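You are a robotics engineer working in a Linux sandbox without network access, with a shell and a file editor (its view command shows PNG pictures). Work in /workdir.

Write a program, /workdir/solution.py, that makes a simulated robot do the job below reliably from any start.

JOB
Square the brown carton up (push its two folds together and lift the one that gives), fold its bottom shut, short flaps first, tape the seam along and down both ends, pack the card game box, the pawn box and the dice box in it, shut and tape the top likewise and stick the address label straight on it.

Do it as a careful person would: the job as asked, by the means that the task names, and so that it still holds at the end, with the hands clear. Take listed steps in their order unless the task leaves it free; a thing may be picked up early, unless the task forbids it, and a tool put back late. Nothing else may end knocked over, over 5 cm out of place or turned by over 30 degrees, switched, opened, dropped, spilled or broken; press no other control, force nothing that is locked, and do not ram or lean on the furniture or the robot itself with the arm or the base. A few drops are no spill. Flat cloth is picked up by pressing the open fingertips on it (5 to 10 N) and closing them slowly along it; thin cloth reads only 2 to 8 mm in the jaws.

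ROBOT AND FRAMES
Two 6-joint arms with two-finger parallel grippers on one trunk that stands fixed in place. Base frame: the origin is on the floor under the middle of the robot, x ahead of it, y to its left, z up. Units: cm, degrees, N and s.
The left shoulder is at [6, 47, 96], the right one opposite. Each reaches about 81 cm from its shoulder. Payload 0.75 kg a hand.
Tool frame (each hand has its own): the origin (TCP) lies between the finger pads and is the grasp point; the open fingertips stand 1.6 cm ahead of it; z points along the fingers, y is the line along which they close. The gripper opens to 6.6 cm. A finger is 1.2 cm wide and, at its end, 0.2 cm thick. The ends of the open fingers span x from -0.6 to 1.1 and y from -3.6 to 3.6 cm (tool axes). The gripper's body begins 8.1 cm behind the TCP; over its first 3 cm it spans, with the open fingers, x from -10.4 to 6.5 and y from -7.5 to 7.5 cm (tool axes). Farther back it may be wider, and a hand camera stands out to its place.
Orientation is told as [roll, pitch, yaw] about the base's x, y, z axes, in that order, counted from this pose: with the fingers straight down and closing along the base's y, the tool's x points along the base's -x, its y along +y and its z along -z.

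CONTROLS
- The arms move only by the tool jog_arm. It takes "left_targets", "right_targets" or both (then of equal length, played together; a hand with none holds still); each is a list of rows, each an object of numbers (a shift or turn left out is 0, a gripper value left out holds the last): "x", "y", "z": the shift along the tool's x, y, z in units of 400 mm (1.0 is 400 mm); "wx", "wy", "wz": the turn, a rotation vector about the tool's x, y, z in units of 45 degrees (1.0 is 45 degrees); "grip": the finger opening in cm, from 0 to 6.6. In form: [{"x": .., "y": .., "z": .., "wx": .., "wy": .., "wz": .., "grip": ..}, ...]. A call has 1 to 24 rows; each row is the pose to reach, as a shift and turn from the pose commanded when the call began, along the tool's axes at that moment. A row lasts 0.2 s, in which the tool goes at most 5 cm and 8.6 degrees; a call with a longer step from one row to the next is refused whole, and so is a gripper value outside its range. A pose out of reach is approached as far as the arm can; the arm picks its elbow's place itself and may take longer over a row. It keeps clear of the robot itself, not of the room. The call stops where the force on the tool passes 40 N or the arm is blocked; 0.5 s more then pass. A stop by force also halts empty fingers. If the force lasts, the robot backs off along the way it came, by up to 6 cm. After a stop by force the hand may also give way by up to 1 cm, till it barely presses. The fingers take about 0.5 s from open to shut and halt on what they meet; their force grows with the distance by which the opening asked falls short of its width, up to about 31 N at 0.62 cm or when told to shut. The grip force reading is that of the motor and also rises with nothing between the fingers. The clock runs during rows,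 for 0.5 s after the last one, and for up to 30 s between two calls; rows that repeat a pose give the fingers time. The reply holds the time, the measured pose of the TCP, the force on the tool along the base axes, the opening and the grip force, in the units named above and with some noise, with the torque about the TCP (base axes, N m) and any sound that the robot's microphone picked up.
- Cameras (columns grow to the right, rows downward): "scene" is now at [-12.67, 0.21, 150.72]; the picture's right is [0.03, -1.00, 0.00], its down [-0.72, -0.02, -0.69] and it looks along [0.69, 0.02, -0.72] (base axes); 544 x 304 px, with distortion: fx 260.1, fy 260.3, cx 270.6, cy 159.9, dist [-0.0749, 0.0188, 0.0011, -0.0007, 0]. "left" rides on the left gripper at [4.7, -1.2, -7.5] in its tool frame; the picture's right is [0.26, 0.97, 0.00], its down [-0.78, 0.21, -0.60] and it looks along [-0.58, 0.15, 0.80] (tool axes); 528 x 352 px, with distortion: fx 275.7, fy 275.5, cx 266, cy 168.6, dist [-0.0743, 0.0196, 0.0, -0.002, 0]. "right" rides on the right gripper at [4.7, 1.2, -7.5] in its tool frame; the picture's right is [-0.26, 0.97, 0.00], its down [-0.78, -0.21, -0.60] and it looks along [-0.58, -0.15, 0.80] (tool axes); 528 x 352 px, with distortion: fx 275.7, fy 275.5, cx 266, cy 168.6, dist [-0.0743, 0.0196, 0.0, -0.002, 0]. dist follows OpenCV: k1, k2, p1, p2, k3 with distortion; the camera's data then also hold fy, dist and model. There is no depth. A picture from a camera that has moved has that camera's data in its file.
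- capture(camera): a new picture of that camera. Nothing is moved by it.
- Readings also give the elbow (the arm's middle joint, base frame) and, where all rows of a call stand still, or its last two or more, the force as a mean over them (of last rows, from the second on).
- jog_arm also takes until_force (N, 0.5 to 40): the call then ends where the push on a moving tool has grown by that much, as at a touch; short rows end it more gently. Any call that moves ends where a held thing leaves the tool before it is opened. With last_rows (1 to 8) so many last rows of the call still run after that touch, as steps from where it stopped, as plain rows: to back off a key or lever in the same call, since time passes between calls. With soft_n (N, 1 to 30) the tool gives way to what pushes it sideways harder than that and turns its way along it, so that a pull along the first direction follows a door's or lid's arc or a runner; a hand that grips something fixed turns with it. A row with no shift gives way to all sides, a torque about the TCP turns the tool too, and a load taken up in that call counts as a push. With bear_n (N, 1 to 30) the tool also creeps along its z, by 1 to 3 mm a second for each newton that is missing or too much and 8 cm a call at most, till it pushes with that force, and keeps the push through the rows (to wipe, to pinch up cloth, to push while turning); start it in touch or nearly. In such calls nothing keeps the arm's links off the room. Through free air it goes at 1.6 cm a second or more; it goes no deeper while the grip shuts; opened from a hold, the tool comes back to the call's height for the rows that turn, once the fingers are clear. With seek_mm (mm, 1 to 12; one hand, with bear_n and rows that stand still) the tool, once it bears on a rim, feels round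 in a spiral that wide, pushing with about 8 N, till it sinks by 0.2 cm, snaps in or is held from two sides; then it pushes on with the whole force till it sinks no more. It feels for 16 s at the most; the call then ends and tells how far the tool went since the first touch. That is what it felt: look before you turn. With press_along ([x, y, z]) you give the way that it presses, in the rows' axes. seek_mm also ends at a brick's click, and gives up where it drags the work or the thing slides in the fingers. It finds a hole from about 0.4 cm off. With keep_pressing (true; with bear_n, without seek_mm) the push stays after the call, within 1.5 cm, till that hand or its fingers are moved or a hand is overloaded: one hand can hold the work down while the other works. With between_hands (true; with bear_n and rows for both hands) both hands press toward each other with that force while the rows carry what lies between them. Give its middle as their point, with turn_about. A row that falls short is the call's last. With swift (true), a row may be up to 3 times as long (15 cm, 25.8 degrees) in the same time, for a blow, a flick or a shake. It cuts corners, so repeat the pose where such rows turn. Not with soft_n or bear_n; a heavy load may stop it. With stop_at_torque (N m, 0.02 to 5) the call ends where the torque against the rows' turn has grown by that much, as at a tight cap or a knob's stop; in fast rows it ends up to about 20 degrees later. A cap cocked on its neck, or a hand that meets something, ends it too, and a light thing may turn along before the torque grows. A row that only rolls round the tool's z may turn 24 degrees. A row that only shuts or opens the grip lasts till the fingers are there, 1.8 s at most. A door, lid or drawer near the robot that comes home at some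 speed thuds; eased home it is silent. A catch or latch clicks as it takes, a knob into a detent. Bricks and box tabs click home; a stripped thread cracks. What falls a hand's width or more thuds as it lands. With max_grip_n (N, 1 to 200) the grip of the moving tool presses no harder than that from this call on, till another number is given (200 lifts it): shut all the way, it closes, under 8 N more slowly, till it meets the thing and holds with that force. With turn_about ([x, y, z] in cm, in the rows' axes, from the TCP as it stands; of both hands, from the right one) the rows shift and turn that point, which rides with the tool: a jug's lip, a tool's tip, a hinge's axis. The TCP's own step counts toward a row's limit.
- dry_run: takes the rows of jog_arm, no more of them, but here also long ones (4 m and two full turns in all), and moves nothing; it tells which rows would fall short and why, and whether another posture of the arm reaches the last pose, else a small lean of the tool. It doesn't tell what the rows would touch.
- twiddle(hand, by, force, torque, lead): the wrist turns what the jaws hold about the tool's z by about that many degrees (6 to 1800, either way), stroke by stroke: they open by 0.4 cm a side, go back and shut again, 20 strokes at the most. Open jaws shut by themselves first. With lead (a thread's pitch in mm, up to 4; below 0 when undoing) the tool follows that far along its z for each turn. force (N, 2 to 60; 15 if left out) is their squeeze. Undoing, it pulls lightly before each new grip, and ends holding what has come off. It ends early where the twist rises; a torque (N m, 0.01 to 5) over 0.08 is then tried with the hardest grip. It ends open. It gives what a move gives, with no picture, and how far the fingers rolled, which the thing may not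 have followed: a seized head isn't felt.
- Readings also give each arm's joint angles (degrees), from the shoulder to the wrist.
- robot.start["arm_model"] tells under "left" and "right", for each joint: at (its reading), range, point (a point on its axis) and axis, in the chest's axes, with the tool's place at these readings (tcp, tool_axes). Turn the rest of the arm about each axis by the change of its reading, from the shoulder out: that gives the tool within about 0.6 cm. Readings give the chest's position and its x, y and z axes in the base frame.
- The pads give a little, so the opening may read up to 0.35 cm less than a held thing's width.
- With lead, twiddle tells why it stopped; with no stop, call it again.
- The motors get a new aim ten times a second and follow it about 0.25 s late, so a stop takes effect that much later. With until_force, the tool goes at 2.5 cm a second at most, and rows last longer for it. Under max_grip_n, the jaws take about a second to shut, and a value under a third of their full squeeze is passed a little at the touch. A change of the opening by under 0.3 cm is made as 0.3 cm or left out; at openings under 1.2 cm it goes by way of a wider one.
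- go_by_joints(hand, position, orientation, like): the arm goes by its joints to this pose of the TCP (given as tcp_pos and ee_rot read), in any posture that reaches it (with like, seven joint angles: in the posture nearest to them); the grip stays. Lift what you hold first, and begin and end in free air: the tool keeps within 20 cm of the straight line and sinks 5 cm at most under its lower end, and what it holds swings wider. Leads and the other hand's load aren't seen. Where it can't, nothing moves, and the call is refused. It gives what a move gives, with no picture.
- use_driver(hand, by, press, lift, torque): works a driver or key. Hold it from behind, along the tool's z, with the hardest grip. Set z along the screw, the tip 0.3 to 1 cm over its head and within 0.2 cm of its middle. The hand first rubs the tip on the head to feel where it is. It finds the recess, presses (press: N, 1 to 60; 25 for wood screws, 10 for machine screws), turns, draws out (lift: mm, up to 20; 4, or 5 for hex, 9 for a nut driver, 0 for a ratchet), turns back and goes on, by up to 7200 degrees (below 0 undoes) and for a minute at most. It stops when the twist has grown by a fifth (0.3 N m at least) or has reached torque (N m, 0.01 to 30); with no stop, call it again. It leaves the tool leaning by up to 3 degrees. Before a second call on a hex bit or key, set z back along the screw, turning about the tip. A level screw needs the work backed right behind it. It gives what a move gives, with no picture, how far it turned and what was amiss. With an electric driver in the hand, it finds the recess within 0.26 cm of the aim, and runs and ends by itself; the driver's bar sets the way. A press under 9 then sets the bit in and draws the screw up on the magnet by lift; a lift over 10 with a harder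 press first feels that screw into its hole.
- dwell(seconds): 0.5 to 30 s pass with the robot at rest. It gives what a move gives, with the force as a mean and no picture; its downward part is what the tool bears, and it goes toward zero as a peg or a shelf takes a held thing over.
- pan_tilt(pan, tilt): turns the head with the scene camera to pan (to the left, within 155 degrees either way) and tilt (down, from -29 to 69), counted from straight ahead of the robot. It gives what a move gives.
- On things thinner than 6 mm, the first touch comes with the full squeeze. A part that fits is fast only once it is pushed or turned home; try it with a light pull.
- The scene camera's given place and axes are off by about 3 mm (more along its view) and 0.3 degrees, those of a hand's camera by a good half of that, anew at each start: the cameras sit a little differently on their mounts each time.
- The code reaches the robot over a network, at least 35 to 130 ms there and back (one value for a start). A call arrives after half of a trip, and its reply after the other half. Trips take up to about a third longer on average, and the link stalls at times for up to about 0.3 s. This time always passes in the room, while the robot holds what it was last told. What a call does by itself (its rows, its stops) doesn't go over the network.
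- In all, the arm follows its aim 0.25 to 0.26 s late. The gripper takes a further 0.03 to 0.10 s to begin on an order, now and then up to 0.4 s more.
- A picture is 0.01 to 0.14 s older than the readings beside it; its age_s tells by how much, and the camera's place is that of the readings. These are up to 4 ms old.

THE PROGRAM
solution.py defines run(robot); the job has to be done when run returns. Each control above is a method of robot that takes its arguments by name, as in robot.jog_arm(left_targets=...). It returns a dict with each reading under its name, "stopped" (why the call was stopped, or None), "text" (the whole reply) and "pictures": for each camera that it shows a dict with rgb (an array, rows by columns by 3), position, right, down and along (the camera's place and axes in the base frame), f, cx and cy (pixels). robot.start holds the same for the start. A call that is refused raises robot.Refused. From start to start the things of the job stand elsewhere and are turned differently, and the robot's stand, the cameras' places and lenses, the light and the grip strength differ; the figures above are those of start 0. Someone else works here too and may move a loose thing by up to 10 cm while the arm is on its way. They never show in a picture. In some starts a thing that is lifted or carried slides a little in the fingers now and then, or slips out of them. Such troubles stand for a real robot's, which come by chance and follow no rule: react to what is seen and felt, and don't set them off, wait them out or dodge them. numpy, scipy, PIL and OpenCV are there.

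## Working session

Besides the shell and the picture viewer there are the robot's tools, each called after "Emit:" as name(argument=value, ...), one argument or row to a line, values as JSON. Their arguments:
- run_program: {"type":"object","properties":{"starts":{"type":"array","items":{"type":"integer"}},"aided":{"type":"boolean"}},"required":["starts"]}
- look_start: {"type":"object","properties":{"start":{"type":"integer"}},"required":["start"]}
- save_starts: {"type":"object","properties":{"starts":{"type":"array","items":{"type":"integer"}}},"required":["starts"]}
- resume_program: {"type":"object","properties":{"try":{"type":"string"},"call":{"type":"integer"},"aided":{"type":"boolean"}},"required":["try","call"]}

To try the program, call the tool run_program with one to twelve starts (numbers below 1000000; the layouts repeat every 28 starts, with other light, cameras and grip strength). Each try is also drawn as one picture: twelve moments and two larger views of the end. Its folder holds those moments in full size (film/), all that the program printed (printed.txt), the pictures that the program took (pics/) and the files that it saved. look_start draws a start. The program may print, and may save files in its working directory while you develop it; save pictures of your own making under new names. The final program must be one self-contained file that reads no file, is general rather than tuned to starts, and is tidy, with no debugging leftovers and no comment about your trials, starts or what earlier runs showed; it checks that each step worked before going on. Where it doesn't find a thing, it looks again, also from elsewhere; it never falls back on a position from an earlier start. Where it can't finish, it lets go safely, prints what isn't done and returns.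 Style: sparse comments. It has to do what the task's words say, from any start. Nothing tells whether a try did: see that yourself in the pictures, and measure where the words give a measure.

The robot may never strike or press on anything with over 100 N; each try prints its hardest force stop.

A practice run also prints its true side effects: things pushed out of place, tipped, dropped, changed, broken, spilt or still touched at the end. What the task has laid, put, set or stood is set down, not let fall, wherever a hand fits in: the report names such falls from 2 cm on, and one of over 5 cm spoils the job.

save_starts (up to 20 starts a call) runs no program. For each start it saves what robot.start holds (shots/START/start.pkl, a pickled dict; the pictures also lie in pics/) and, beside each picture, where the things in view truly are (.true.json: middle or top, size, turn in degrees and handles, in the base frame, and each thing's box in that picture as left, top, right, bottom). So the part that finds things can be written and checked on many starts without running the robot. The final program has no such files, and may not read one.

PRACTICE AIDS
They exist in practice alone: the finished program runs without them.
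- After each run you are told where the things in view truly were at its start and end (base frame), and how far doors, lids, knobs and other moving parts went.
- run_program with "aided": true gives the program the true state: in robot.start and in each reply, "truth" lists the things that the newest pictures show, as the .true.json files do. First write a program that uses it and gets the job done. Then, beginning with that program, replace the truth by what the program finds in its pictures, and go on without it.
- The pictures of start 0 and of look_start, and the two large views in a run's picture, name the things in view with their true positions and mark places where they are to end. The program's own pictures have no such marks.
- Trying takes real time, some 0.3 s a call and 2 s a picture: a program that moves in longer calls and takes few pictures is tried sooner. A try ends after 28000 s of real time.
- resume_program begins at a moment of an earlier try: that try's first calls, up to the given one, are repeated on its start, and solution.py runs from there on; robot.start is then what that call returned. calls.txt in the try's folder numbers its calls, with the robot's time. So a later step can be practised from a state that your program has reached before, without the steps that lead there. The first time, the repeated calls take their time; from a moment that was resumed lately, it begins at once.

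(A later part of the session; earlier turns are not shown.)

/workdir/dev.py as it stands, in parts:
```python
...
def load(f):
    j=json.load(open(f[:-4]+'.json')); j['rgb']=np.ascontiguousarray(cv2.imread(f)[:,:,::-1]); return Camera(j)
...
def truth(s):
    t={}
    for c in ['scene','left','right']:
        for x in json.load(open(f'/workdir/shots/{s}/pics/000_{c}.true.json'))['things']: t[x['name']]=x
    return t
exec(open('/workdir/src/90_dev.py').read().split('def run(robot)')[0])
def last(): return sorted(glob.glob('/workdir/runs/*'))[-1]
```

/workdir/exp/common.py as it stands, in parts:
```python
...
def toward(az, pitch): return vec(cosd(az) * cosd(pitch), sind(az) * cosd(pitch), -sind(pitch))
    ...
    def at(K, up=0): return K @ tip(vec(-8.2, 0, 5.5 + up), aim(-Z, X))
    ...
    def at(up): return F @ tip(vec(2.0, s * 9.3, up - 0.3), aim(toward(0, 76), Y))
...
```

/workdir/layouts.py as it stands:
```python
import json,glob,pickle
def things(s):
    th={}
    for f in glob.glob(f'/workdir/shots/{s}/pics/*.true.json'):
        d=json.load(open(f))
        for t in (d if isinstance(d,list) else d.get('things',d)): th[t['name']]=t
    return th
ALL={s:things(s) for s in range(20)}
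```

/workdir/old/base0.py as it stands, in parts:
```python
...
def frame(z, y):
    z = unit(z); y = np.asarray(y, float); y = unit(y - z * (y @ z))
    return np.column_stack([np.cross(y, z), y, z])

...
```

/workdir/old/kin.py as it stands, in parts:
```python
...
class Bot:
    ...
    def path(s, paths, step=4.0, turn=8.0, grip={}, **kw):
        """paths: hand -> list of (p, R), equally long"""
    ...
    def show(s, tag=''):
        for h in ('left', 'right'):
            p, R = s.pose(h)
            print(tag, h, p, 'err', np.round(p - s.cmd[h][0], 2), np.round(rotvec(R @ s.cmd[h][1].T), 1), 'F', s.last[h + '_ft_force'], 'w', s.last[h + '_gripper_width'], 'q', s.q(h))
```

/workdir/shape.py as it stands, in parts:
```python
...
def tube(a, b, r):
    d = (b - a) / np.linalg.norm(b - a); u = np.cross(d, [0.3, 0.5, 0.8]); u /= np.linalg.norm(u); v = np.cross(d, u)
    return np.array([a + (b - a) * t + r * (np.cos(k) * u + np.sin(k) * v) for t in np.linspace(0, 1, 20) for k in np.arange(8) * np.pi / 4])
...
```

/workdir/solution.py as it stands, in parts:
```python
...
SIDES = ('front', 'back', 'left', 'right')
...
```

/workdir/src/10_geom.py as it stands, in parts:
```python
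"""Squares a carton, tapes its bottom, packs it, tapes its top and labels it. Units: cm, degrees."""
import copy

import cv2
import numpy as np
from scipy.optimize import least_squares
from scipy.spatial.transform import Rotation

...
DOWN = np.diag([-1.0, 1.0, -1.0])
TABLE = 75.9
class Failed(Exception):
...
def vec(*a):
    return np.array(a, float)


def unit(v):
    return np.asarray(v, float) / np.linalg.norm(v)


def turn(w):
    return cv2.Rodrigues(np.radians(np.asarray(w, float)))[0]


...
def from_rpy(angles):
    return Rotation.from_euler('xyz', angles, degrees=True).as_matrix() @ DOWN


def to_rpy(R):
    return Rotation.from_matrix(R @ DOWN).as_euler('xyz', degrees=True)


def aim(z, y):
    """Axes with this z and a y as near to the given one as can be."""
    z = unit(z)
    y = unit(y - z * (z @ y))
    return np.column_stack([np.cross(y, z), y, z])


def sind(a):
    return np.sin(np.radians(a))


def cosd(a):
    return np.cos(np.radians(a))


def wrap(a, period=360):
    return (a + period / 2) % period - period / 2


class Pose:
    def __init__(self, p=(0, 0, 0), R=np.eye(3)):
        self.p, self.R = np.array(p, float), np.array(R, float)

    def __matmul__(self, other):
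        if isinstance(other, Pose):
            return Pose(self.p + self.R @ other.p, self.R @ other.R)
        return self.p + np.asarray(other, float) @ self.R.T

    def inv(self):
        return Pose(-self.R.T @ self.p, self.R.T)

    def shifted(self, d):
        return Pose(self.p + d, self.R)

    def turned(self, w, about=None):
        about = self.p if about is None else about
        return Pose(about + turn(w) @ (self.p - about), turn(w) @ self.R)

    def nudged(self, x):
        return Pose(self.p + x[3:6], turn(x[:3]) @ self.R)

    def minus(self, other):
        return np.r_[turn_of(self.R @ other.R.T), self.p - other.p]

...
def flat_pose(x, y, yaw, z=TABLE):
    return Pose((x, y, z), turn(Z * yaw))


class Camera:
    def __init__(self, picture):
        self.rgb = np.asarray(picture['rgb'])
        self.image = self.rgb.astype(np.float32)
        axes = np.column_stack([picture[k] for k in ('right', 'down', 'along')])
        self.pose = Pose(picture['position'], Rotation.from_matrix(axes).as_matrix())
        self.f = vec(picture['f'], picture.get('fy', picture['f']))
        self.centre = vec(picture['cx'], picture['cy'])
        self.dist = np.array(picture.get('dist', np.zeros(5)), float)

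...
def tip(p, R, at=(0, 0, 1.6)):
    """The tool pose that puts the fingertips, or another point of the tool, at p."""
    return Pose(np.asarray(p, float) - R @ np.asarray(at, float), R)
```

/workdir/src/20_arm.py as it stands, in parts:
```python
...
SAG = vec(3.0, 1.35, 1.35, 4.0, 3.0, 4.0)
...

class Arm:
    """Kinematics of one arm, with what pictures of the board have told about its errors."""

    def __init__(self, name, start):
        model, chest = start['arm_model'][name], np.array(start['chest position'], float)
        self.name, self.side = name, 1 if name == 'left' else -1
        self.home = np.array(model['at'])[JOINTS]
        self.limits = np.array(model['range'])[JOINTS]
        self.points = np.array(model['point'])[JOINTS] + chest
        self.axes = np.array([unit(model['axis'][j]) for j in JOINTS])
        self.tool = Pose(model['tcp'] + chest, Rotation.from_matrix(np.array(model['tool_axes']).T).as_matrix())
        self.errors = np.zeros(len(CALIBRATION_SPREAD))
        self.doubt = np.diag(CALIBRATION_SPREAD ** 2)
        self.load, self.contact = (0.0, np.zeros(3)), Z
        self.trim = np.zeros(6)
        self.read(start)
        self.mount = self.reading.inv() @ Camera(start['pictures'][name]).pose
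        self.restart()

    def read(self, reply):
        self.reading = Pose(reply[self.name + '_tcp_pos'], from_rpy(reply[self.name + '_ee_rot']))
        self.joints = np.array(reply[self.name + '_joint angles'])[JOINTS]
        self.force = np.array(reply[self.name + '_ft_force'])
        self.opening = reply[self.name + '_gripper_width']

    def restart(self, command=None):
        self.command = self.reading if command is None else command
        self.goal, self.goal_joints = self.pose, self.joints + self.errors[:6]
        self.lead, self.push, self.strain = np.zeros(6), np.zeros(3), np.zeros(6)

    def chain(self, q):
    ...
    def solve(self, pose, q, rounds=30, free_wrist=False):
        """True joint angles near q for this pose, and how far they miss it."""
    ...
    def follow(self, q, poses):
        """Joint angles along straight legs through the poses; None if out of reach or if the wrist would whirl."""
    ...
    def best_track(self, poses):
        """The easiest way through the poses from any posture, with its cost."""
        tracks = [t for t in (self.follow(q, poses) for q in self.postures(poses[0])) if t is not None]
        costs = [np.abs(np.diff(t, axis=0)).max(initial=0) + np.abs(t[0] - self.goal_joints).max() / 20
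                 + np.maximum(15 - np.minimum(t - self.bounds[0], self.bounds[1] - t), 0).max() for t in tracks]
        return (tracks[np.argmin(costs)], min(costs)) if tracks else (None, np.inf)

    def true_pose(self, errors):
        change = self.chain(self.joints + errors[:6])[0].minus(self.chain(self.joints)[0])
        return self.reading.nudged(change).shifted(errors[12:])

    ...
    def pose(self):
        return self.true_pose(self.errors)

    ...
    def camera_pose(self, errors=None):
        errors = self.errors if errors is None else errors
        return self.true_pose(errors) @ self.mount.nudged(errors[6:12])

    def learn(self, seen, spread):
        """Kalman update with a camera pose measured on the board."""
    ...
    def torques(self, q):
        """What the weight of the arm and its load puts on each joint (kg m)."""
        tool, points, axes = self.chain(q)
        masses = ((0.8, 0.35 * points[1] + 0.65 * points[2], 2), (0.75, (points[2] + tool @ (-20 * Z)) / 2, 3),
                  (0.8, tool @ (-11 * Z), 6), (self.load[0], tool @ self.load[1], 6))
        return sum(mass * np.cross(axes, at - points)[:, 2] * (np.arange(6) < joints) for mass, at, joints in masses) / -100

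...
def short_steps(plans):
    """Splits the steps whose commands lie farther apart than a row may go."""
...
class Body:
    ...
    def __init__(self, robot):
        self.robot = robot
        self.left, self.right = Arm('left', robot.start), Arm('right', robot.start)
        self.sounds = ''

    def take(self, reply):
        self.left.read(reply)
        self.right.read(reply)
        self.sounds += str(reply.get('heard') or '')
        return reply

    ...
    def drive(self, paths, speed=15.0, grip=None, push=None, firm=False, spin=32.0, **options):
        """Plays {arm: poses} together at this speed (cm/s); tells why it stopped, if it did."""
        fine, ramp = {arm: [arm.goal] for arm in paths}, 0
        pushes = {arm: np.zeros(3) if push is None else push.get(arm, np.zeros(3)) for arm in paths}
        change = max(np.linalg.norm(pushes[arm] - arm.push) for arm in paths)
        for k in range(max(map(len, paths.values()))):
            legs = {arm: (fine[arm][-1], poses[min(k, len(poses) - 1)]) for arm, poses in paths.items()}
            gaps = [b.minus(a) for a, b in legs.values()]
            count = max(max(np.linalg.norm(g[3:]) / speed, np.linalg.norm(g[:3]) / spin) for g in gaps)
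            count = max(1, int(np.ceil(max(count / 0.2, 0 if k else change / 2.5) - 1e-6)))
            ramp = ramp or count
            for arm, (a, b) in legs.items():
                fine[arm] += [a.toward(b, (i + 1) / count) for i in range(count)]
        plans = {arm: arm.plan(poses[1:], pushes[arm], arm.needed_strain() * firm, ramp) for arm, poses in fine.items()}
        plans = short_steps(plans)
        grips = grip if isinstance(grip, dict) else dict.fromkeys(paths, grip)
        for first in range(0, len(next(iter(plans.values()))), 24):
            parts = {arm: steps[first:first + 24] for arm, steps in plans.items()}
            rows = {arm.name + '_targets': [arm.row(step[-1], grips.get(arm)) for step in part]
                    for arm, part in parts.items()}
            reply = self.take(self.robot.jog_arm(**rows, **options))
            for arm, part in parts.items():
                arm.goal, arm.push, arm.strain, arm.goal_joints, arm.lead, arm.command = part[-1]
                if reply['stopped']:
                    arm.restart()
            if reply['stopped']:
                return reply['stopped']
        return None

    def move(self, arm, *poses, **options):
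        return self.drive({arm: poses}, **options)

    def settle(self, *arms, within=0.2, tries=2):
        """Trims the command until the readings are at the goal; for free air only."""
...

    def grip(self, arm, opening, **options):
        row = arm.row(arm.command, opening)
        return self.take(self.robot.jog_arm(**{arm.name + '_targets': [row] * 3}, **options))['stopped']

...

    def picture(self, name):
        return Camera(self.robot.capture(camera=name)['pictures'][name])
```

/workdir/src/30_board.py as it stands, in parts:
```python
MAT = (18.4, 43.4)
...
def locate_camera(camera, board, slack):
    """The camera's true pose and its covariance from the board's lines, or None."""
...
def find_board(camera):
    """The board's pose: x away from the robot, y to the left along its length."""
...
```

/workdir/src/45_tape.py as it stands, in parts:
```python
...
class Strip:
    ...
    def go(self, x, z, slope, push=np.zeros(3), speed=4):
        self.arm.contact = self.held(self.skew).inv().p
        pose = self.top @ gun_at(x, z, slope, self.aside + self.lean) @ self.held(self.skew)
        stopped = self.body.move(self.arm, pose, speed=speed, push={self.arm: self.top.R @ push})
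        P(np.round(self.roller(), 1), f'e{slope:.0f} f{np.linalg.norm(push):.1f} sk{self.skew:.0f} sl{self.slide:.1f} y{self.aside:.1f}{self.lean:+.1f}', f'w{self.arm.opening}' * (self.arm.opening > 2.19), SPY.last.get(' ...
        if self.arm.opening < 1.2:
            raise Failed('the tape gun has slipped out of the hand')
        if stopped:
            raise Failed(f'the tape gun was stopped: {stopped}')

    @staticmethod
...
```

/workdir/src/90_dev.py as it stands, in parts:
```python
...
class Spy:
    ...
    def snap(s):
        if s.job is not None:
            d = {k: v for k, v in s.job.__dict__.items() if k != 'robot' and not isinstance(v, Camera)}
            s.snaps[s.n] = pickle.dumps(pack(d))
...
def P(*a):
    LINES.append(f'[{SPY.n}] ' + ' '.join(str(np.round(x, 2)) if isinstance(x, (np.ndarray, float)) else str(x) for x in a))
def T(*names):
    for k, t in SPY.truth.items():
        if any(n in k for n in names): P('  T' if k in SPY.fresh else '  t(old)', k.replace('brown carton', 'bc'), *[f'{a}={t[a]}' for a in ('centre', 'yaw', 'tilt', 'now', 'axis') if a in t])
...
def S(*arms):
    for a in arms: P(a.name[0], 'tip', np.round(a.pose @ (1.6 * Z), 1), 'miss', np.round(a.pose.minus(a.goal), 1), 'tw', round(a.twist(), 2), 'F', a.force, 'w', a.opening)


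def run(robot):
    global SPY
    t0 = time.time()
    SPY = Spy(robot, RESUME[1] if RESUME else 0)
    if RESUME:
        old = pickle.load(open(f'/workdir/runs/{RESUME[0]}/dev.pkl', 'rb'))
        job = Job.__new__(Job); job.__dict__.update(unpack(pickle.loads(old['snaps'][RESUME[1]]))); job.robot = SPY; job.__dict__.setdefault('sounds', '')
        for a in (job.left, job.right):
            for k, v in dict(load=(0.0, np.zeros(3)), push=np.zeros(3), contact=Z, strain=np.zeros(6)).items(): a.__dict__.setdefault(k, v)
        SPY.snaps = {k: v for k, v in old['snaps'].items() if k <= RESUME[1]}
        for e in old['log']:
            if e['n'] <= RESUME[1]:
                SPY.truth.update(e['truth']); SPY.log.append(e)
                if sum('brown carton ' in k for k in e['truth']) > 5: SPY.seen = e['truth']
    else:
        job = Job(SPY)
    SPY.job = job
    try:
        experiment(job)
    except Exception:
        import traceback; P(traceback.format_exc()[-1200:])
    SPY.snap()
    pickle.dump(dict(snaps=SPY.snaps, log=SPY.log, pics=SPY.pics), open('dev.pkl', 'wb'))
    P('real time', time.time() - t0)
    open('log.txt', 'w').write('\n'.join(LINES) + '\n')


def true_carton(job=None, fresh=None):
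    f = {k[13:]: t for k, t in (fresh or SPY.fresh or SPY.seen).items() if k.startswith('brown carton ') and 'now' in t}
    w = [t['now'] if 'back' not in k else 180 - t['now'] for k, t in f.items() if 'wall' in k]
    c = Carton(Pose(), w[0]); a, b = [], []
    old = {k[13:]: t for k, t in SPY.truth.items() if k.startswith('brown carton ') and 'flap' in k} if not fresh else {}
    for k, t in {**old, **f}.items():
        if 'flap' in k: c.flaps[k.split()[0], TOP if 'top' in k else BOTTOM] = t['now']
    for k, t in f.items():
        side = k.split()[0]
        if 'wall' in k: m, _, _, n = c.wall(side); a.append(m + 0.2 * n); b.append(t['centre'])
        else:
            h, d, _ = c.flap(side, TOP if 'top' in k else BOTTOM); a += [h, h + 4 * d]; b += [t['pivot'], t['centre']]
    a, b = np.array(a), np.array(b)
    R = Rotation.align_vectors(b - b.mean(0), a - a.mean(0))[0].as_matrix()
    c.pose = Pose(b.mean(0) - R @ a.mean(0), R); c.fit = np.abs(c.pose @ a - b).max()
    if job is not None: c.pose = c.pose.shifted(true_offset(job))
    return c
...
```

```bash
cd /workdir && python3 - <<'E'
s=open('src/10_geom.py').read()
s=s.replace("import copy\n","import copy\nimport itertools\nimport re\n")
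s=s.replace("from scipy.spatial.transform","from scipy.spatial.distance import cdist\nfrom scipy.spatial.transform")
s=s.replace('''class Pose:
''','''def heading(azimuth, dip=0):
    return vec(cosd(azimuth) * cosd(dip), sind(azimuth) * cosd(dip), -sind(dip))


def pointing(azimuth, dip):
    """Tool axes that point this way, with the fingers side by side and the camera underneath."""
    return aim(heading(azimuth, dip), heading(azimuth + 90))


class Pose:
''')
s=s.replace('''class Camera:
''','''class Block:
    """A solid box between two corners given in its own frame."""

    def __init__(self, pose, low, high):
        self.pose, self.low, self.high = pose, vec(*low), vec(*high)

    def distance(self, points):
        local = (points - self.pose.p) @ self.pose.R
        out = np.maximum(self.low - local, local - self.high)
        return np.linalg.norm(np.maximum(out, 0), axis=-1) + np.minimum(out.max(-1), 0)

    def points(self, count=2):
        return self.pose @ np.array(list(itertools.product(*np.linspace(self.low, self.high, count).T)))


class Camera:
''')
open('src/10_geom.py','w').write(s)

s=open('src/20_arm.py').read()
s=s.replace('''

class Arm:
''','''# Corners of the gripper's rail, of the housing opposite its camera, and of that camera.
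HAND = np.vstack([list(itertools.product(*sides)) for sides in (
    ((-2.5, 2.5), np.linspace(-7.6, 7.6, 7), (-10.3, -7.6)),
    ((-11.5, -9, -6.5), (-3, 0, 3), (-14, -9.5)),
    ((4.5, 6.4), (-2.5, 0, 2.5), (-9.5, -7.3)))])


def hand_points(opening):
    fingers = [(x * (0.55 + 0.34 * back), y * (opening / 2 + 0.2 + 0.39 * back), 1.6 - back)
               for x in (-1, 1) for y in (-1, 1) for back in (0, 1.3, 2.6, 4.4, 6.6)]
    return np.vstack([HAND, fingers])


class Arm:
''',1)
s=s.replace('''        self.mount = self.reading.inv() @ Camera(start['pictures'][name]).pose
''','''        self.mount = self.reading.inv() @ Camera(start['pictures'][name]).pose
        self.cargo = np.zeros((0, 3))
''')
s=s.replace('''        self.command = self.reading if command is None else command
''','''        self.command, self.adrift = command or self.reading, command is None
''')
s=s.replace('''    def true_pose(self, errors):
''','''    def hull(self, q):
        """Balls that cover the arm, the hand and what it holds: middles and radii."""
        tool, points, _ = self.chain(q)
        wrist = tool @ (-20 * Z)
        links = np.vstack([np.linspace(points[1], points[2], 5), np.linspace(points[2], wrist, 9),
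                           np.linspace(wrist, tool @ (-13 * Z), 3)])
        hand = tool @ np.vstack([hand_points(self.opening), self.cargo])
        return np.vstack([links, hand]) + self.errors[12:], np.r_[[3.8] * len(links), [0] * len(hand)]

    def true_pose(self, errors):
''')
s=s.replace('''        self.sounds = ''

''','''        self.arms, self.sounds = (self.left, self.right), ''
        self.things = {'table': Block(Pose(), (0, -99, 0), (150, 99, TABLE)),
                       'stand': Block(Pose(), (-40, -60, 0), (21, 60, 83.5))}

''',1)
a=s.index("        plans = short_steps(plans)"); b=s.index("    def move(self")
s=s[:a]+'''        self.play(plans, grip if isinstance(grip, dict) else dict.fromkeys(paths, grip), options)

    def play(self, plans, grips, options):
        losses = 0
        while any(plans.values()):
            plans = short_steps(plans)
            rows = {arm.name + '_targets': [arm.row(step[-1], grips.get(arm)) for step in steps[:24]]
                    for arm, steps in plans.items()}
            stopped = self.take(self.robot.jog_arm(**rows, **options))['stopped']
            if not stopped:
                for arm, steps in plans.items():
                    arm.goal, arm.push, arm.strain, arm.goal_joints, arm.lead, arm.command = steps[:24][-1]
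                plans = {arm: steps[24:] for arm, steps in plans.items()}
                continue
            for arm in plans:
                arm.restart()
            # A pad that comes off the card also counts as a thing lost; the steps check their own grip.
            row, losses = re.search(r'row (\\d+).*left the tool', stopped), losses + 1
            if not row or losses > 5:
                raise Failed(stopped)
            plans = {arm: steps[int(row[1]) - 1:] for arm, steps in plans.items()}

'''+s[b:]
s=s.replace('''"""Plays {arm: poses} together at this speed (cm/s); tells why it stopped, if it did."""''','''"""Plays {arm: poses} together at this speed (cm/s), each hand pushing with the force given for it."""''')
s=s.replace("        return self.drive({arm: poses}, **options)","        self.drive({arm: poses}, **options)")
a=s.index("    def grip(self, arm"); b=s.index("    def picture(self")
s=s[:a]+'''    def grip(self, arm, opening, force=200):
        rows = {arm.name + '_targets': [arm.row(arm.command, opening)] * 2}
        if self.take(self.robot.jog_arm(**rows, max_grip_n=force))['stopped']:
            arm.restart()

    def room(self, arm, track, ignore=()):
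        """For each set of joint angles, the least distance between this arm and anything else."""
        other = self.left if arm is self.right else self.right
        others, reach = other.hull(other.goal_joints)
        blocks = [block for name, block in self.things.items() if name not in ignore]
        return np.array([min((cdist(points, others) - reach - radii[:, None]).min() - 1,
                             *((block.distance(points) - radii).min() for block in blocks))
                         for points, radii in map(arm.hull, track)])

    def jump(self, arm, q, splits=3):
        """Goes by the joints, which also makes the commanded pose known."""
        aimed = np.clip(q - arm.errors[:6] - SAG * arm.torques(q), *(arm.limits + [0.5, -0.5]).T)
        command = arm.chain(aimed)[0]
        try:
            reply = self.robot.go_by_joints(hand=arm.name, position=command.p.tolist(),
                                            orientation=to_rpy(command.R).tolist(), like=np.insert(aimed, 2, 0).tolist())
        except self.robot.Refused as refusal:
            if not splits:
                raise Failed(f'the {arm.name} arm would not move: {refusal}')
            self.jump(arm, (arm.goal_joints + q) / 2, splits - 1)
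            return self.jump(arm, q, splits - 1)
        stopped = self.take(reply)['stopped']
        arm.restart(None if stopped else command)
        arm.trim = np.zeros(6)
        if stopped:
            raise Failed(f'the {arm.name} arm was stopped: {stopped}')

    def travel(self, arm, goal):
        """Goes to these joint angles, over and around what is in the way."""
        start, chance = arm.goal_joints, np.random.default_rng(0)
        up, out = vec(0, -12, 0, 0, 0, 0), vec(-15, 0, 0, 0, 0, 0)
        routes = [[]] + [[start + a * up + c * out, goal + b * up + c * out]
                         for c in (0, 1, 3) for a, b in ((1, 1), (2, 2), (3, 3), (1, 3), (3, 1))]
        routes += [[start + up, (start + goal) / 2 + 2 * up + chance.normal(0, 30, 6), goal + up] for _ in range(30)]
        ends = self.room(arm, [start, goal]).min()
        best = (-np.inf, None)
        for route in routes:
            stops = [start, *np.clip(np.reshape(route, (-1, 6)), *arm.bounds), goal]
            legs = [np.linspace(a, b, int(np.abs(b - a) @ (1, 1, 0.8, 0.4, 0.4, 0.2) / 4) + 2)
                    for a, b in zip(stops, stops[1:])]
            best = max(best, (self.room(arm, np.vstack(legs)).min(), stops), key=lambda choice: choice[0])
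            if best[0] > min(3.5, ends - 0.2):
                break
        if best[0] < min(1.0, ends - 0.5):
            raise Failed(f'the {arm.name} arm found no free way')
        for q in best[1][1:]:
            self.jump(arm, q)

    def reach(self, arm, pose, then=(), **options):
        """Goes through free air to the pose, in a posture from which the further poses can be followed."""
        track, _ = arm.best_track([pose, *then])
        if track is None:
            raise Failed(f'the {arm.name} arm has no posture for the work at {np.round(pose.p)}')
        straight = arm.follow(arm.goal_joints, [arm.goal, pose])
        direct = straight is not None and np.abs(straight[-1] - track[0]).max() < 20 and not arm.adrift
        if direct:
            room = self.room(arm, straight)
            direct = room.min() > min(2.5, room[0] - 0.2, room[-1] - 0.2)
        if not direct:
            self.travel(arm, track[0])
        self.move(arm, pose, **{'speed': 20, 'spin': 40, **options})

'''+s[b:]
open('src/20_arm.py','w').write(s)
s=open('src/45_tape.py').read()
s=s.replace("stopped = self.body.move(","self.body.move(").replace('''        if stopped:
            raise Failed(f'the tape gun was stopped: {stopped}')
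''','')
open('src/45_tape.py','w').write(s)
E
python3 - <<'E'
import sys; sys.path.insert(0,'/workdir')
from layouts import ALL
print(set(k for s in ALL for k in ALL[s])); print(ALL[0].get('carton leaflet'), ALL[1].get('carton leaflet'), ALL[2].get('blue tape gun'))
import pickle
d=pickle.load(open('/workdir/runs/056_start0/dev.pkl','rb'))
t={}
for e in d['log']: t.update(e['truth'])
print(t['carton leaflet'],t['blue tape gun'])
p=0
for e in d['log']:
    if e['call']=='go_by_joints': print(round(e['clock']-p,1),end=' ')
    p=e.get('clock',p)
E
```

```text
{'brown carton back wall', 'brown carton back bottom flap', 'brown carton left wall', 'pawn box', 'brown carton front top flap', 'label feeder', 'packing board', 'brown carton left top flap', 'brown carton left bottom flap', 'carton leaflet', 'brown carton', 'brown carton inside', 'brown carton front bottom flap', 'brown carton back top flap', 'blue tape gun', 'card game box', 'address label', 'dice box'}
None None None
{'name': 'carton leaflet', 'centre': [77.8, -28.3, 88.3], 'size': [42.0, 19.3, 26.5], 'yaw': -97.0, 'tilt': 0, 'foot_top_z': [75.0, 101.5]} {'name': 'blue tape gun', 'centre': [21.0, -26.7, 112.4], 'size': [30.7, 12.5, 5.8], 'yaw': -33.0, 'tilt': 88, 'foot_top_z': [96.1, 128.7], 'handles': [[18.0, -25.1, 121.3]]}
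1.4 1.6 4.5 4.2 
```

```bash
cd /workdir && mkdir -p old/v1 && cp -r src exp old/v1/ && cat > src/40_carton.py <<'E'


LONG, WIDE, HIGH, FLAP, CARD = 22.0, 16.0, 10.0, 8.0, 0.4
FAR_END, NEAR_END, LEFT_SIDE, RIGHT_SIDE = range(4)
LYING = np.array([[0.0, 0, 1], [1, 0, 0], [0, 1, 0]])


class Carton:
    """Its frame lies in the middle of the tube: x along the seam, z toward the end that is worked on."""

    def __init__(self, pose, angle=90.0, flaps=(0, 0, 0, 0), sealed=False):
        self.pose, self.angle, self.flaps, self.sealed = pose, angle, vec(*flaps), sealed

    @classmethod
    def lying(cls, base, angle):
        """Lying on a long wall; the base frame is under the middle of that wall, with x along the tube."""
        return cls(base @ Pose((0, -WIDE / 2 * cosd(angle), CARD + WIDE / 2 * sind(angle)), LYING), angle)

    @classmethod
    def standing(cls, x, y, yaw, angle, flaps=(0, 0, 0, 0), sealed=False):
        return cls(flat_pose(x, y, yaw, TABLE + HIGH / 2 + 0.05 + (CARD if sealed else FLAP)), angle, flaps, sealed)

    @property
    def base(self):
        return self.pose @ Carton.lying(Pose(), self.angle).pose.inv()

    @property
    def rim(self):
        return self.pose @ Pose(Z * HIGH / 2)

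    def wall(self, side):
        """Middle of the wall's inner face, half its length, its direction and its outward normal."""
        slant, sign = vec(-cosd(self.angle), sind(self.angle), 0), 1 - 2 * (side % 2)
        if side >= LEFT_SIDE:
            return sign * slant * WIDE / 2, LONG / 2, X, sign * Y
        return sign * X * LONG / 2, WIDE / 2, slant, sign * np.cross(slant, Z)

    def flap(self, side, angle, end=1):
        """Middle of the flap's hinge, the way to its free edge and its outward normal."""
        middle, _, _, normal = self.wall(side)
        hinge = middle + normal * CARD / 2 + end * Z * (HIGH / 2 + (0.04 if side >= LEFT_SIDE else -0.3))
        return hinge, end * Z * cosd(angle) - normal * sind(angle), normal * cosd(angle) + end * Z * sind(angle)

    def block(self):
        x, y = LONG / 2 + CARD + WIDE / 2 * abs(cosd(self.angle)), CARD + WIDE / 2 * sind(self.angle)
        below, above = CARD if self.sealed else FLAP, max(CARD, FLAP * cosd(self.flaps).max())
        return Block(self.pose, (-x, -y, -HIGH / 2 - below), (x, y, HIGH / 2 + above))
E
cat > src/50_station.py <<'E'


BOXES = {'card game box': vec(9.0, 5.6, 2.2), 'pawn box': vec(7.0, 5.2, 3.0), 'dice box': vec(5.8, 4.0, 2.0)}


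def box_block(name, pose):
    size = BOXES[name]
    return Block(pose, size * (-0.5, -0.5, 0), size * (0.5, 0.5, 1))


def gun_block(pose):
    return Block(pose, (-29.5, -1.2, -2.9), (1.2, 11.4, 2.7))


class Station(Body):
    """Finds the things on the board and keeps track of them."""

    def look(self, arm, slack=0.7, learn=True):
        """A picture of this hand's camera, placed by the board's lines where they show."""
        camera = self.picture(arm.name).at(arm.camera_pose())
        found = locate_camera(camera, self.board, slack)
        if found is None:
            return camera
        if learn:
            arm.learn(*found)
        expected = np.diag(np.repeat([0.6 * slack, 0.3 * slack], 3) ** 2)
        change = expected @ np.linalg.solve(expected + found[1], found[0].minus(arm.camera_pose()))
        return camera.at(arm.camera_pose().nudged(change))

    def overview(self):
        camera = self.picture('scene')
        return camera.at(camera.pose.nudged(self.head_error))

    def park(self, *arms):
        for arm in arms:
            pose = Pose((30, 38 if arm is self.left else -54, 108), DOWN)
            if np.linalg.norm(pose.p - arm.goal.p) > 2:
                self.reach(arm, pose)

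    def get_bearings(self):
        for arm in self.arms:
            self.jump(arm, arm.solve(Pose((30, 38 * arm.side, 108), DOWN), arm.joints)[0])
        self.drive({arm: [Pose((22, 52 * arm.side, 108), DOWN)] for arm in self.arms})
        for pan, tilt in ((-12, 50), (0, 45), (-25, 55)):
            self.take(self.robot.pan_tilt(pan=pan, tilt=tilt))
            camera = self.picture('scene')
            self.board = find_board(camera)
            found = self.board and locate_camera(camera, self.board, 0.3)
            if found:
                break
        else:
            raise Failed('the packing board was not found')
        self.head_error = found[0].minus(camera.pose)
        self.things['leaflet'] = Block(self.board, (24, -60, 0), (60, 60, 26))
        self.survey(camera.at(found[0]))
        views = {self.right: [((40, -42, 100), (0, 20, 0)), ((45, -30, 97), (20, 0, 90)), ((40, -18, 99), (10, -5, -50))],
                 self.left: [((36, 22, 100), (-10, 20, 0)), ((45, 22, 99), (-5, 0, -90)), ((40, 16, 99), (-25, 0, 40))]}
        for k in range(3):
            self.drive({arm: [Pose(poses[k][0], from_rpy(poses[k][1]))] for arm, poses in views.items()}, spin=40)
            for arm in views:
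                self.look(arm, slack=(3, 1.5, 1.5)[k])
        for arm in views:
            if np.sqrt(np.diag(arm.doubt)[:6]).max() > 1.5:
                raise Failed(f'the {arm.name} camera could not be placed on the board')

    def expect(self, carton):
        self.carton, self.things['carton'] = carton, carton.block()
        return carton

    def spot(self):
        """Where on the board both hands can best work on the carton."""
        x, y, _ = self.board.inv() @ vec(43, -17, TABLE)
        return (self.board @ vec(np.clip(x, -7, 3), np.clip(y, -8, 3), 0))[:2]
E
cat > src/60_steps.py <<'E'


class Job(Station):
    def swivel(self, azimuth):
        """Brings the standing carton to its spot and turns it, by a long flap."""
        arm = self.right

        def hand(rim, up=0.0):
            return rim @ tip((0, -WIDE / 2 - CARD / 2, 5.5 + up), aim(-Z, Y))

        for _ in range(4):
            was = self.carton
            goal = Carton.standing(*self.spot(), azimuth, was.angle, was.flaps, was.sealed)
            miss = goal.pose.minus(was.pose)
            if abs(miss[2]) < 4 and np.linalg.norm(miss[3:]) < 2:
                return
            way = [hand(was.rim.toward(goal.rim, t), 1.5) for t in np.linspace(0, 1, 7)]
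            self.reach(arm, hand(was.rim, 5), [hand(was.rim), *way, hand(goal.rim, 5)], grip=4)
            self.move(arm, hand(was.rim), speed=8)
            self.grip(arm, 0)
            self.move(arm, *way, speed=8)
            self.move(arm, hand(goal.rim), speed=3)
            self.grip(arm, 4)
            self.move(arm, hand(goal.rim, 5), speed=8)
            self.see_carton(goal)
        raise Failed('the carton could not be turned')

    def fold_short_flaps(self):
        """Both at once and with the pads' edges, so that the carton neither slides nor shears."""
        carton = self.carton

        def gap(angle):
            return np.interp(angle, (45, 75), (3.0, 1.3))

        def hand(arm, angle, off=0.0, up=0.0):
            side = NEAR_END if arm is self.left else FAR_END
            hinge, along, normal = carton.flap(side, angle)
            dip, lever = np.interp(angle, (90, 130), (55, 63)), np.interp(angle, (45, 90), (6.0, 5.2))
            axes = aim(-carton.wall(side)[3] * cosd(dip) - Z * sind(dip), arm.side * Z)
            touch = hinge + along * lever + normal * (CARD / 2 + off) + up * Z
            return carton.pose @ tip(touch, axes, (0, -arm.side * gap(angle) / 2, 1.6))

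        for arm in (self.right, self.left):
            self.reach(arm, hand(arm, 0, 3, 3), [hand(arm, angle) for angle in (0, 30, 60, 90, 118)], grip=3)
        self.drive({arm: [hand(arm, 0, 1)] for arm in self.arms}, speed=8)
        for angle, inward, down in ((8, 1.5, 0), (20, 3, 0.5), (35, 4, 2), (50, 3.5, 3), (70, 2, 4), (90, 0, 5), (118, -1, 5)):
            self.drive({arm: [hand(arm, angle)] for arm in self.arms}, speed=4, grip=gap(angle), firm=True,
                       push={arm: carton.pose.R @ vec(arm.side * inward, 0, -down) for arm in self.arms})
            if angle in (35, 70, 118): TC(self) #dev
        self.drive({arm: [hand(arm, 90), hand(arm, 60), hand(arm, 35, 1, 3)] for arm in self.arms}, speed=6)
        carton.flaps[:2] = 62
        self.see_carton(carton)

    def crease(self, side, seconds):
        """Squeezes a short flap against its wall until it stays below the rim."""
        arm, carton = self.right, self.carton
        middle, _, slant, normal = carton.wall(side)

        def hand(up):
            return carton.rim @ tip(middle - 1.7 * normal + 2 * slant + up * Z, aim(slant * sind(14) - Z * cosd(14), -X * (normal @ X) * normal[0] + Y * -normal[1] * np.sign(normal[0])))

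        self.reach(arm, hand(9.5), [hand(-4.1)], grip=6.6)
        self.move(arm, hand(5), speed=10)
        self.move(arm, hand(-4.1), speed=6)
        self.grip(arm, 2.0)
        self.take(self.robot.dwell(seconds=seconds))
        TC(self) #dev
        self.grip(arm, 6.6)
        self.move(arm, hand(9.5), speed=10)
        carton.flaps[side] = 96
        self.see_carton(carton)

    def fold_long_flaps(self):
        rim, gap = self.carton.rim, 2.8

        def hand(arm, angle, off=0.0, up=0.0):
            out = CARD / 2 + off
            y, z = arm.side * (8.2 - 6 * sind(angle) + out * cosd(angle)), 6 * cosd(angle) + out * sind(angle) + up
            if arm is self.left:
                return rim @ tip((-4, y, z), aim(heading(-50, 45), Y), (0.5, gap / 2, 1.6))
            return rim @ tip((0, y, z), aim(heading(90, 48), Y), (0, -gap / 2, 1.6))

        for arm in (self.right, self.left):
            self.reach(arm, hand(arm, 0, 2, 4), [hand(arm, angle) for angle in (0, 30, 60, 90)], grip=gap)
        self.drive({arm: [hand(arm, 0, 1)] for arm in self.arms}, speed=8)
        for angle, inward, down in ((8, 1.5, 0), (20, 3, 0.5), (35, 4, 2), (50, 4, 3), (70, 3, 5), (90, 1, 8)):
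            self.drive({arm: [hand(arm, angle)] for arm in self.arms}, speed=4, firm=True,
                       push={arm: rim.R @ vec(0, -arm.side * inward, -down) for arm in self.arms})
            if angle in (35, 90): TC(self) #dev
        self.hold(rim @ tip((-6, 0, 0.2), pointing(-45, 45), (0.55, 0, 1.6)), grip=6.6)
        self.move(self.right, self.right.goal.shifted(rim.R @ vec(0, -4, 5)), speed=8)
        self.carton.flaps[2:] = 90
        self.see_carton(self.carton, held=True)

    def hold(self, pose, **options):
        self.move(self.left, pose, speed=5, push={self.left: -12 * Z}, **options)

    def flip(self):
        """Turns the carton over between both hands, whose open fingers straddle two opposite edges."""
        was, depth = self.carton, 2.3
        corner = was.wall(NEAR_END)[0] + was.wall(LEFT_SIDE)[0] + heading(-45) * (3.3 - CARD * 2 ** 0.5)
        axis, (x, y), low = unit(-corner), self.spot(), TABLE + HIGH / 2 + CARD + depth
        start = was.pose.shifted(-depth * Z)
        stages = [(0, start), (0, start.shifted(3 * Z))]
        stages += [(t, flat_pose(x, y, -40 - 20 * t, TABLE + 21 - 3 * t)) for t in np.linspace(0, 1, 13)]
        stages += [(1, flat_pose(x, y, -60, low + up)) for up in (2, 0)]

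        def hand(arm, stage, off=0.0, up=0.0):
            t, frame = stage
            dip = 15 * cosd(180 * t) - 12 if arm is self.left else 26 * cosd(180 * t)
            inward = heading(-45) * arm.side
            touch = arm.side * corner - inward * (off + 0.55 * abs(sind(dip)))
            frame = frame.turned(frame.R @ axis * 180 * t).shifted(up * Z)
            return frame @ tip(touch, aim(inward * cosd(dip) - Z * sind(dip), heading(45)))

        def carry(stages, force=7.0, off=0.0, up=0.0, speed=8):
            self.drive({arm: [hand(arm, stage, off, up) for stage in stages] for arm in self.arms}, speed, spin=25,
                       push={arm: stages[-1][1].R @ axis * force * arm.side for arm in self.arms})

        for arm in (self.right, self.left):
            self.reach(arm, hand(arm, stages[0], 5, 5), [hand(arm, stage) for stage in stages], grip=6.6)
        carry(stages[:1], 0, off=3.5)
        carry(stages[:1], 0, off=0.5, speed=5)
        carry(stages[:1], speed=3)
        for part in (stages[1:3], stages[3:9], stages[9:-1]):
            carry(part)
            TC(self); P(self.left.opening, self.right.opening) #dev
        carry(stages[-1:], speed=4)
        carry(stages[-1:], 0)
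        carry(stages[-1:], 0, off=4, speed=6)
        carry(stages[-1:], 0, off=6, up=5)
        self.see_carton(Carton.standing(x, y, -60 + 2 * np.degrees(np.arctan2(axis[1], axis[0])), 180 - was.angle, sealed=True))

    def box_grips(self, arm, name, pose, tilts, rolls=(0,)):
        """The ways, in the box's frame, in which this hand can take it there; the roomiest first."""
        width, height = BOXES[name][1:]
        grips, opening = [], arm.opening
        arm.opening = min(width + 1.8, 6.6)
        for way, tilt, roll in itertools.product((0, 180), tilts, rolls):
            low = 0.3 + 0.55 * sind(tilt) + arm.opening / 2 * abs(sind(roll))
            grip = tip(((height / 2 - low) * sind(tilt), 0, low), pointing(0, 90 - tilt)).turned(X * roll)
            grip = grip.turned(Z * way, np.zeros(3))
            track, cost = arm.best_track([(pose @ grip).shifted(8 * Z), pose @ grip])
            room = -1 if track is None else self.room(arm, track, ('table', name)).min()
            if room > 0.3:
                grips.append((cost / 10 + tilt / 20 + abs(roll) / 4 - min(room, 3), grip))
        arm.opening = opening
        return sorted(grips, key=lambda choice: choice[0])

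    def pick(self, arm, name, grip):
        width = BOXES[name][1]
        pose = self.things[name].pose
        self.reach(arm, (pose @ grip).shifted(8 * Z), [pose @ grip], grip=min(width + 1.8, 6.6))
        pose = self.see_box(arm, name)
        self.move(arm, (pose @ grip).shifted(3.5 * Z), speed=8)
        self.settle(arm, within=0.12)
        self.move(arm, pose @ grip, speed=5)
        S(arm) #dev
        self.grip(arm, 0, 10)
        arm.cargo, arm.load = box_block(name, grip.inv()).points(), (0.08, np.zeros(3))
        del self.things[name]
        self.move(arm, arm.goal.shifted(8 * Z), speed=10)
        S(arm) #dev

    def put(self, arm, name, grip, pose, rise):
        self.move(arm, (pose @ grip).shifted(1.5 * Z), speed=7)
        S(arm) #dev
        self.move(arm, pose @ grip, speed=3)
        S(arm) #dev
        self.grip(arm, min(BOXES[name][1] + 1.4, 6.6))
        arm.cargo, arm.load = np.zeros((0, 3)), (0.0, np.zeros(3))
        self.move(arm, arm.goal.shifted(rise * Z), speed=8)

    def relay_place(self, name, left_grip):
        """A free place on the board where the left hand can put the box for the right one."""
        kept, places = self.things.pop(name), []
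        for x, y, yaw in itertools.product(range(28, 48, 3), range(-6, 13, 3), (25, 55, 85, -95, -125, -155)):
            pose = flat_pose(x, y, yaw)
            outline = box_block(name, pose).points(3)
            room = min(block.distance(outline).min() for key, block in self.things.items() if key != 'table')
            if room > 2 and (np.abs(self.board.inv() @ outline)[:, :2] < MAT).all() and np.hypot(x - 6, y + 47) < 65:
                places.append((np.hypot(x - 35, y - 2) - 2 * min(room, 5), pose))
        self.things[name] = kept
        for _, pose in sorted(places, key=lambda place: place[0]):
            track, cost = self.left.best_track([(pose @ left_grip).shifted(8 * Z), pose @ left_grip])
            if cost < 25 and self.room(self.left, track, ('table', name)).min() > 1.5:
                grips = self.box_grips(self.right, name, pose, (15,))
                if grips and grips[0][0] < 1:
                    return pose
        raise Failed(f'there is no place to hand the {name} over')

    def pack(self, name, level):
        left, right = self.arms
        if not self.box_grips(right, name, self.things[name].pose, (15,)):
            grips = self.box_grips(left, name, self.things[name].pose, (0, 15, 30, 42), (0, -8, 8, -15, 15))
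            if not grips:
                raise Failed(f'the {name} is out of reach')
            grip = grips[0][1]
            place = self.relay_place(name, grip)
            P(name, 'relay', place.p, place.yaw, to_rpy(grip.R)) #dev
            self.pick(left, name, grip)
            self.reach(left, (place @ grip).shifted(8 * Z), [place @ grip])
            self.put(left, name, grip, place, 8)
            self.things[name] = box_block(name, place)
            self.park(left)
        grip = self.box_grips(right, name, self.things[name].pose, (15,))[0][1]
        self.pick(right, name, grip)
        rise = HIGH + FLAP + 2.5 - level
        places = [flat_pose(*self.carton.pose.p[:2], self.carton.pose.yaw + way, TABLE + level) for way in (0, 180)]
        place = min(places, key=lambda place: right.best_track([(place @ grip).shifted(rise * Z), place @ grip])[1])
        self.reach(right, (place @ grip).shifted(rise * Z), [place @ grip])
        self.move(right, (place @ grip).shifted((rise - 10) * Z), speed=8)
        self.settle(right, within=0.12)
        self.put(right, name, grip, place, rise)
        self.see_carton(self.carton)
        T(name); P(place.p, place.yaw) #dev
E
python3 - <<'E'
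s=open('/workdir/src/60_steps.py').read()
a=s.index("            return carton.rim @ tip(middle - 1.7"); b=s.index("\n",a)
s=s[:a]+"            return carton.rim @ tip(middle - 1.7 * normal + 2 * slant + up * Z, pointing(180 - carton.angle, 76))"+s[b:]
open('/workdir/src/60_steps.py','w').write(s)
s=open('/workdir/src/90_dev.py').read()
s=s[:s.index("def true_carton")]+'''SIDES = ('left', 'right', 'back', 'front')
def true_carton(job, like=None, fresh=None):
    f = {k[13:]: t for k, t in (fresh or SPY.fresh).items() if k.startswith('brown carton ') and 'now' in t}
    old = {k[13:]: t for k, t in SPY.truth.items() if k.startswith('brown carton ') and 'now' in t}
    w = [t['now'] if 'back' not in k else 180 - t['now'] for k, t in [*f.items(), *old.items()] if 'wall' in k]
    c = Carton(Pose(), w[0]); a, b = [], []
    for k, t in f.items():
        side = SIDES.index(k.split()[0])
        if 'wall' in k: m, _, _, n = c.wall(side); a.append(m + 0.2 * n); b.append(t['centre'])
        else:
            h, d, _ = c.flap(side, t['now'], 1 if 'top' in k else -1); a += [h, h + 4 * d]; b += [t['pivot'], t['centre']]
    a, b = np.array(a), np.array(b)
    R = Rotation.align_vectors(b - b.mean(0), a - a.mean(0))[0].as_matrix()
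    p = b.mean(0) - R @ a.mean(0) + true_offset(job)
    sx, sz = max(itertools.product((1, -1), (1, -1)), key=lambda s: np.trace(like.pose.R.T @ R @ np.diag([s[0], s[0] * s[1], 3 * s[1]])))
    names = SIDES[:2][::sx] + SIDES[2:][::sx * sz]
    flaps = [{**old, **f}.get(f"{n} {'top' if sz > 0 else 'bottom'} flap", {}).get('now', np.nan) for n in names]
    return Carton(Pose(p, R @ np.diag([sx, sx * sz, sz])), w[0] if sz > 0 else 180 - w[0], np.where(np.isnan(flaps), like.flaps, flaps), like.sealed)
def true_offset(job):
    t = SPY.truth['packing board']['centre']
    return np.r_[job.board.p[:2] - t[:2], 0]
def CS(c): return f'{np.round(c.pose.p, 1)} yaw {c.pose.yaw:.1f} ' + (f'z {c.pose.R[:, 2]} ' if c.pose.R[2, 2] < 0.9997 else '') + f'th {c.angle:.1f} {np.round(c.flaps)}'
def TC(job, look=True):
    if look: job.picture('scene')
    if not SPY.fresh: return job.carton
    c = true_carton(job, job.carton); P('  C', CS(c)); return c
def true_box(job, name):
    t = SPY.truth[name]; return flat_pose(*(t['centre'] + true_offset(job))[:2], t['yaw'] + 90)
def true_gun(job):
    t = SPY.truth.get('blue tape gun')
    K = flat_pose(*(t['centre'] + true_offset(job))[:2], t['yaw'], 78.8) if t else job.board @ flat_pose(-0.5, -31.6, 10.4, 2.9)
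    return K @ Pose((14.15, -5.1, 0))
def t_see_carton(j, c, held=False):
    j.expect(c); j.park(*j.arms[held:]); c = TC(j)
    if c.pose.R[2, 2] > 0.9: c = Carton.standing(*c.pose.p[:2], c.pose.yaw, c.angle, c.flaps, c.sealed)
    return j.expect(c)
def t_see_box(j, arm, name):
    j.look(arm) if SPY.fresh else 0
    if name in SPY.fresh:
        was, now = j.things[name].pose, true_box(j, name)
        j.things[name] = box_block(name, flat_pose(*now.p[:2], was.yaw + wrap(now.yaw - was.yaw, 180)))
    return j.things[name].pose
def t_survey(j, camera=None):
    for name in BOXES: j.things[name] = box_block(name, true_box(j, name))
    j.things['gun'] = gun_block(true_gun(j))
    t = SPY.truth['address label']; j.label = flat_pose(*(t['centre'] + true_offset(j))[:2], t['yaw'] + 90, 83.4)
    j.things['feeder'] = Block(j.label, (-5.7, -6, -7.5), (8.6, 6, 0.1))
for k, v in list(globals().items()):
    if k.startswith('t_') and not hasattr(Station, k[2:]): setattr(Station, k[2:], v)
'''
s=s.replace("for k, v in dict(load=(0.0, np.zeros(3)), push=np.zeros(3), contact=Z, strain=np.zeros(6)).items(): a.__dict__.setdefault(k, v)","for k, v in dict(cargo=np.zeros((0, 3)), adrift=False).items(): a.__dict__.setdefault(k, v)\n        job.arms = (job.left, job.right)")
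s=s.replace("if k != 'robot' and not","if k not in ('robot', 'arms', 'planned') and not")
open('/workdir/src/90_dev.py','w').write(s)
E
rm src/50_job.py; echo "" > exp/common.py
cat > exp/b.py <<'E'
def experiment(j):
    j.things = {'table': Block(Pose(), (0, -99, 0), (150, 99, TABLE)), 'stand': Block(Pose(), (-40, -60, 0), (21, 60, 83.5)), 'leaflet': Block(j.board, (24, -60, 0), (60, 60, 26))}
    j.survey()
    j.see_carton(Carton.standing(42, -15, -22, 92.4, (95, 95, 90, 90)))
    j.flip()
    j.swivel(-60)
    level = 1.2
    for name in BOXES:
        j.pack(name, level); level += BOXES[name][2]
E
./mk exp/b.py 057_start0 220; python3 dry.py v | grep relay
```

```text
Traceback (most recent call last):
  File "solution.py", line 1173, in run
    experiment(job)
    ~~~~~~~~~~^^^^^
  File "solution.py", line 1238, in experiment
    j.swivel(-60)
    ~~~~~~~~^^^^^
  File "solution.py", line 896, in swivel
    self.reach(arm, hand(was.rim, 5), [hand(was.rim), *way, hand(goal.rim, 5)], grip=4)
    ~~~~~~~~~~^^^^^^^^^^^^^^^^^^^^^^^^^^^^^^^^^^^^^^^^^^^^^^^^^^^^^^^^^^^^^^^^^^^^^^^^^
  File "solution.py", line 536, in reach
    raise Failed(f'the {arm.name} arm has no posture for the work at {np.round(pose.p)}')
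sol.Failed: the right arm has no posture for the work at [ 37. -12.  98.]

[246] real time 1.11
 time 46
left [  23.  -24.   68. -111.  -63. -126.] [ 60.  47. 135.  37.  93.  41.]
right [ -18.  -22.   74.   -1.   59. -147.] [  9.  46. 124.  95. 107. 159.]
```

```bash
cd /workdir && python3 - <<'E'
s=open('src/20_arm.py').read()
s=s.replace('''    def hull(self, q):
''','''    def either_way(self, poses):
        """These poses or the same with the hand rolled half round, whichever is easier."""
        rolled = [pose @ Pose(R=turn(180 * Z)) for pose in poses]
        return min(poses, rolled, key=lambda way: self.best_track(way)[1])

    def hull(self, q):
''')
open('src/20_arm.py','w').write(s)
s=open('src/60_steps.py').read()
a=s.index("            way = [hand(was.rim.toward"); b=s.index("            self.see_carton(goal)")
s=s[:a]+'''            way = [hand(was.rim.toward(goal.rim, t), 1.5) for t in np.linspace(0, 1, 7)]
            way = arm.either_way([hand(was.rim, 5), hand(was.rim), *way, hand(goal.rim), hand(goal.rim, 5)])
            self.reach(arm, way[0], way[1:], grip=4)
            self.move(arm, way[1], speed=8)
            self.grip(arm, 0)
            self.move(arm, *way[2:-2], speed=8)
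            self.move(arm, way[-2], speed=3)
            self.grip(arm, 4)
            self.move(arm, way[-1], speed=8)
'''+s[b:]
open('src/60_steps.py','w').write(s)
E
./mk exp/b.py 057_start0 220; python3 dry.py v | grep relay
```

```text
FAST JOINT 291 left [  0.   9. -14.   1.   4.  -7.] [ 40.  46.  54.   3.  60. -61.]
ok time 201
left [  23.  -24.   40. -111.  -63. -126.] [ 60.  60. 135.  37.  93. 143.]
right [ -18.  -22.   35.  -17.   49. -147.] [ 61.  62. 124.  95. 107. 159.]
[255] card game box relay [40.   6.  75.9] 25.0 [ 0.  0. -0.]
[291] pawn box relay [37.   3.  75.9] 25.0 [ 15.5  -14.48 176.03]
[330] dice box relay [34.   3.  75.9] 85.0 [ 0.  0. -0.]
```

Emit:
resume_program(
  try="057_start0",
  call=220,
  aided=true,
)

```text
start 0: the program ran to its end; ended at 552 s after 148 calls; force stops 0; side effects: none; picture: runs/059_start0/film.png
truly, at the start (base frame, cm): card game box middle [38.0, 9.3, 77.0], turned -94.0 degrees; brown carton inside top [42.0, -8.8, 84.2], turned -97.0 degrees; pawn box middle [53.7, 5.5, 77.4], turned -16.0 degrees; dice box middle [33.9, 17.3, 76.9], turned -115.0 degrees; address label middle [60.5, 16.8, 83.4], turned -97.0 degrees; brown carton front bottom flap middle [37.4, -8.3, 76.1], turned to 0.0 degrees (shut 90.0, open 0.0); brown carton left bottom flap middle [38.1, -5.3, 76.7], turned to 0.0 degrees (shut 90.0, open 0.0); brown carton back bottom flap middle [35.6, -24.2, 77.0], turned to 0.0 degrees (shut 90.0, open 0.0); brown carton left wall middle [46.8, -6.3, 76.7], turned to 2.0 degrees (shut 90.0, open 0.0); brown carton back wall middle [44.6, -25.2, 77.0], turned to 178.0 degrees (shut 90.0, open 0.0); packing board middle [47.5, -17.5, 75.4], turned -97.0 degrees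; label feeder middle [63.1, 16.5, 79.6], turned -97.0 degrees; brown carton left top flap middle [55.5, -7.3, 76.7], turned to 0.0 degrees (shut 90.0, open 0.0); brown carton front top flap middle [55.5, -10.4, 76.1], turned to 0.0 degrees (shut 90.0, open 0.0); brown carton back top flap middle [53.7, -26.2, 77.0], turned to 0.0 degrees (shut 90.0, open 0.0)
truly, at the end (base frame, cm): brown carton middle [35.7, -21.8, 81.1], turned 120.0 degrees; dice box middle [42.4, -17.2, 82.8], turned 30.0 degrees; address label middle [60.5, 16.8, 83.4], turned -97.0 degrees; blue tape gun middle [43.9, -48.8, 78.8], turned 4.0 degrees; brown carton front top flap middle [35.7, -21.8, 90.3], turned to 0.4 degrees (shut 90.0, open 0.0); brown carton left top flap middle [48.2, -27.2, 89.9], turned to -0.0 degrees (shut 90.0, open 0.0); brown carton left wall middle [48.2, -27.2, 81.1], turned to 87.6 degrees (shut 90.0, open 0.0)
truly, parts that move: brown carton front bottom flap turns from 90 (shut) to 0 (open) degrees: 0 at the start, 0 to 90.4 on the way, 90.3 at the end; brown carton left bottom flap turns from 90 (shut) to 0 (open) degrees: 0 at the start, 0 to 94.3 on the way, 90 at the end; brown carton back bottom flap turns from 90 (shut) to 0 (open) degrees: 0 at the start, 0 to 90.4 on the way, 90.3 at the end; brown carton left wall turns from 90 (shut) to 0 (open) degrees: 2 at the start, 2 to 87.6 on the way, 87.6 at the end; brown carton back wall turns from 90 (shut) to 0 (open) degrees: 178 at the start, 92.4 to 178 on the way, 92.4 at the end; brown carton left top flap turns from 90 (shut) to 0 (open) degrees: 0 at the start, 0 to 0 on the way, -0 at the end; brown carton front top flap turns from 90 (shut) to 0 (open) degrees: 0 at the start, -2.7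 to 0.4 on the way, 0.4 at the end; brown carton back top flap turns from 90 (shut) to 0 (open) degrees: 0 at the start, 0 to 0.6 on the way, 0.6 at the end
```

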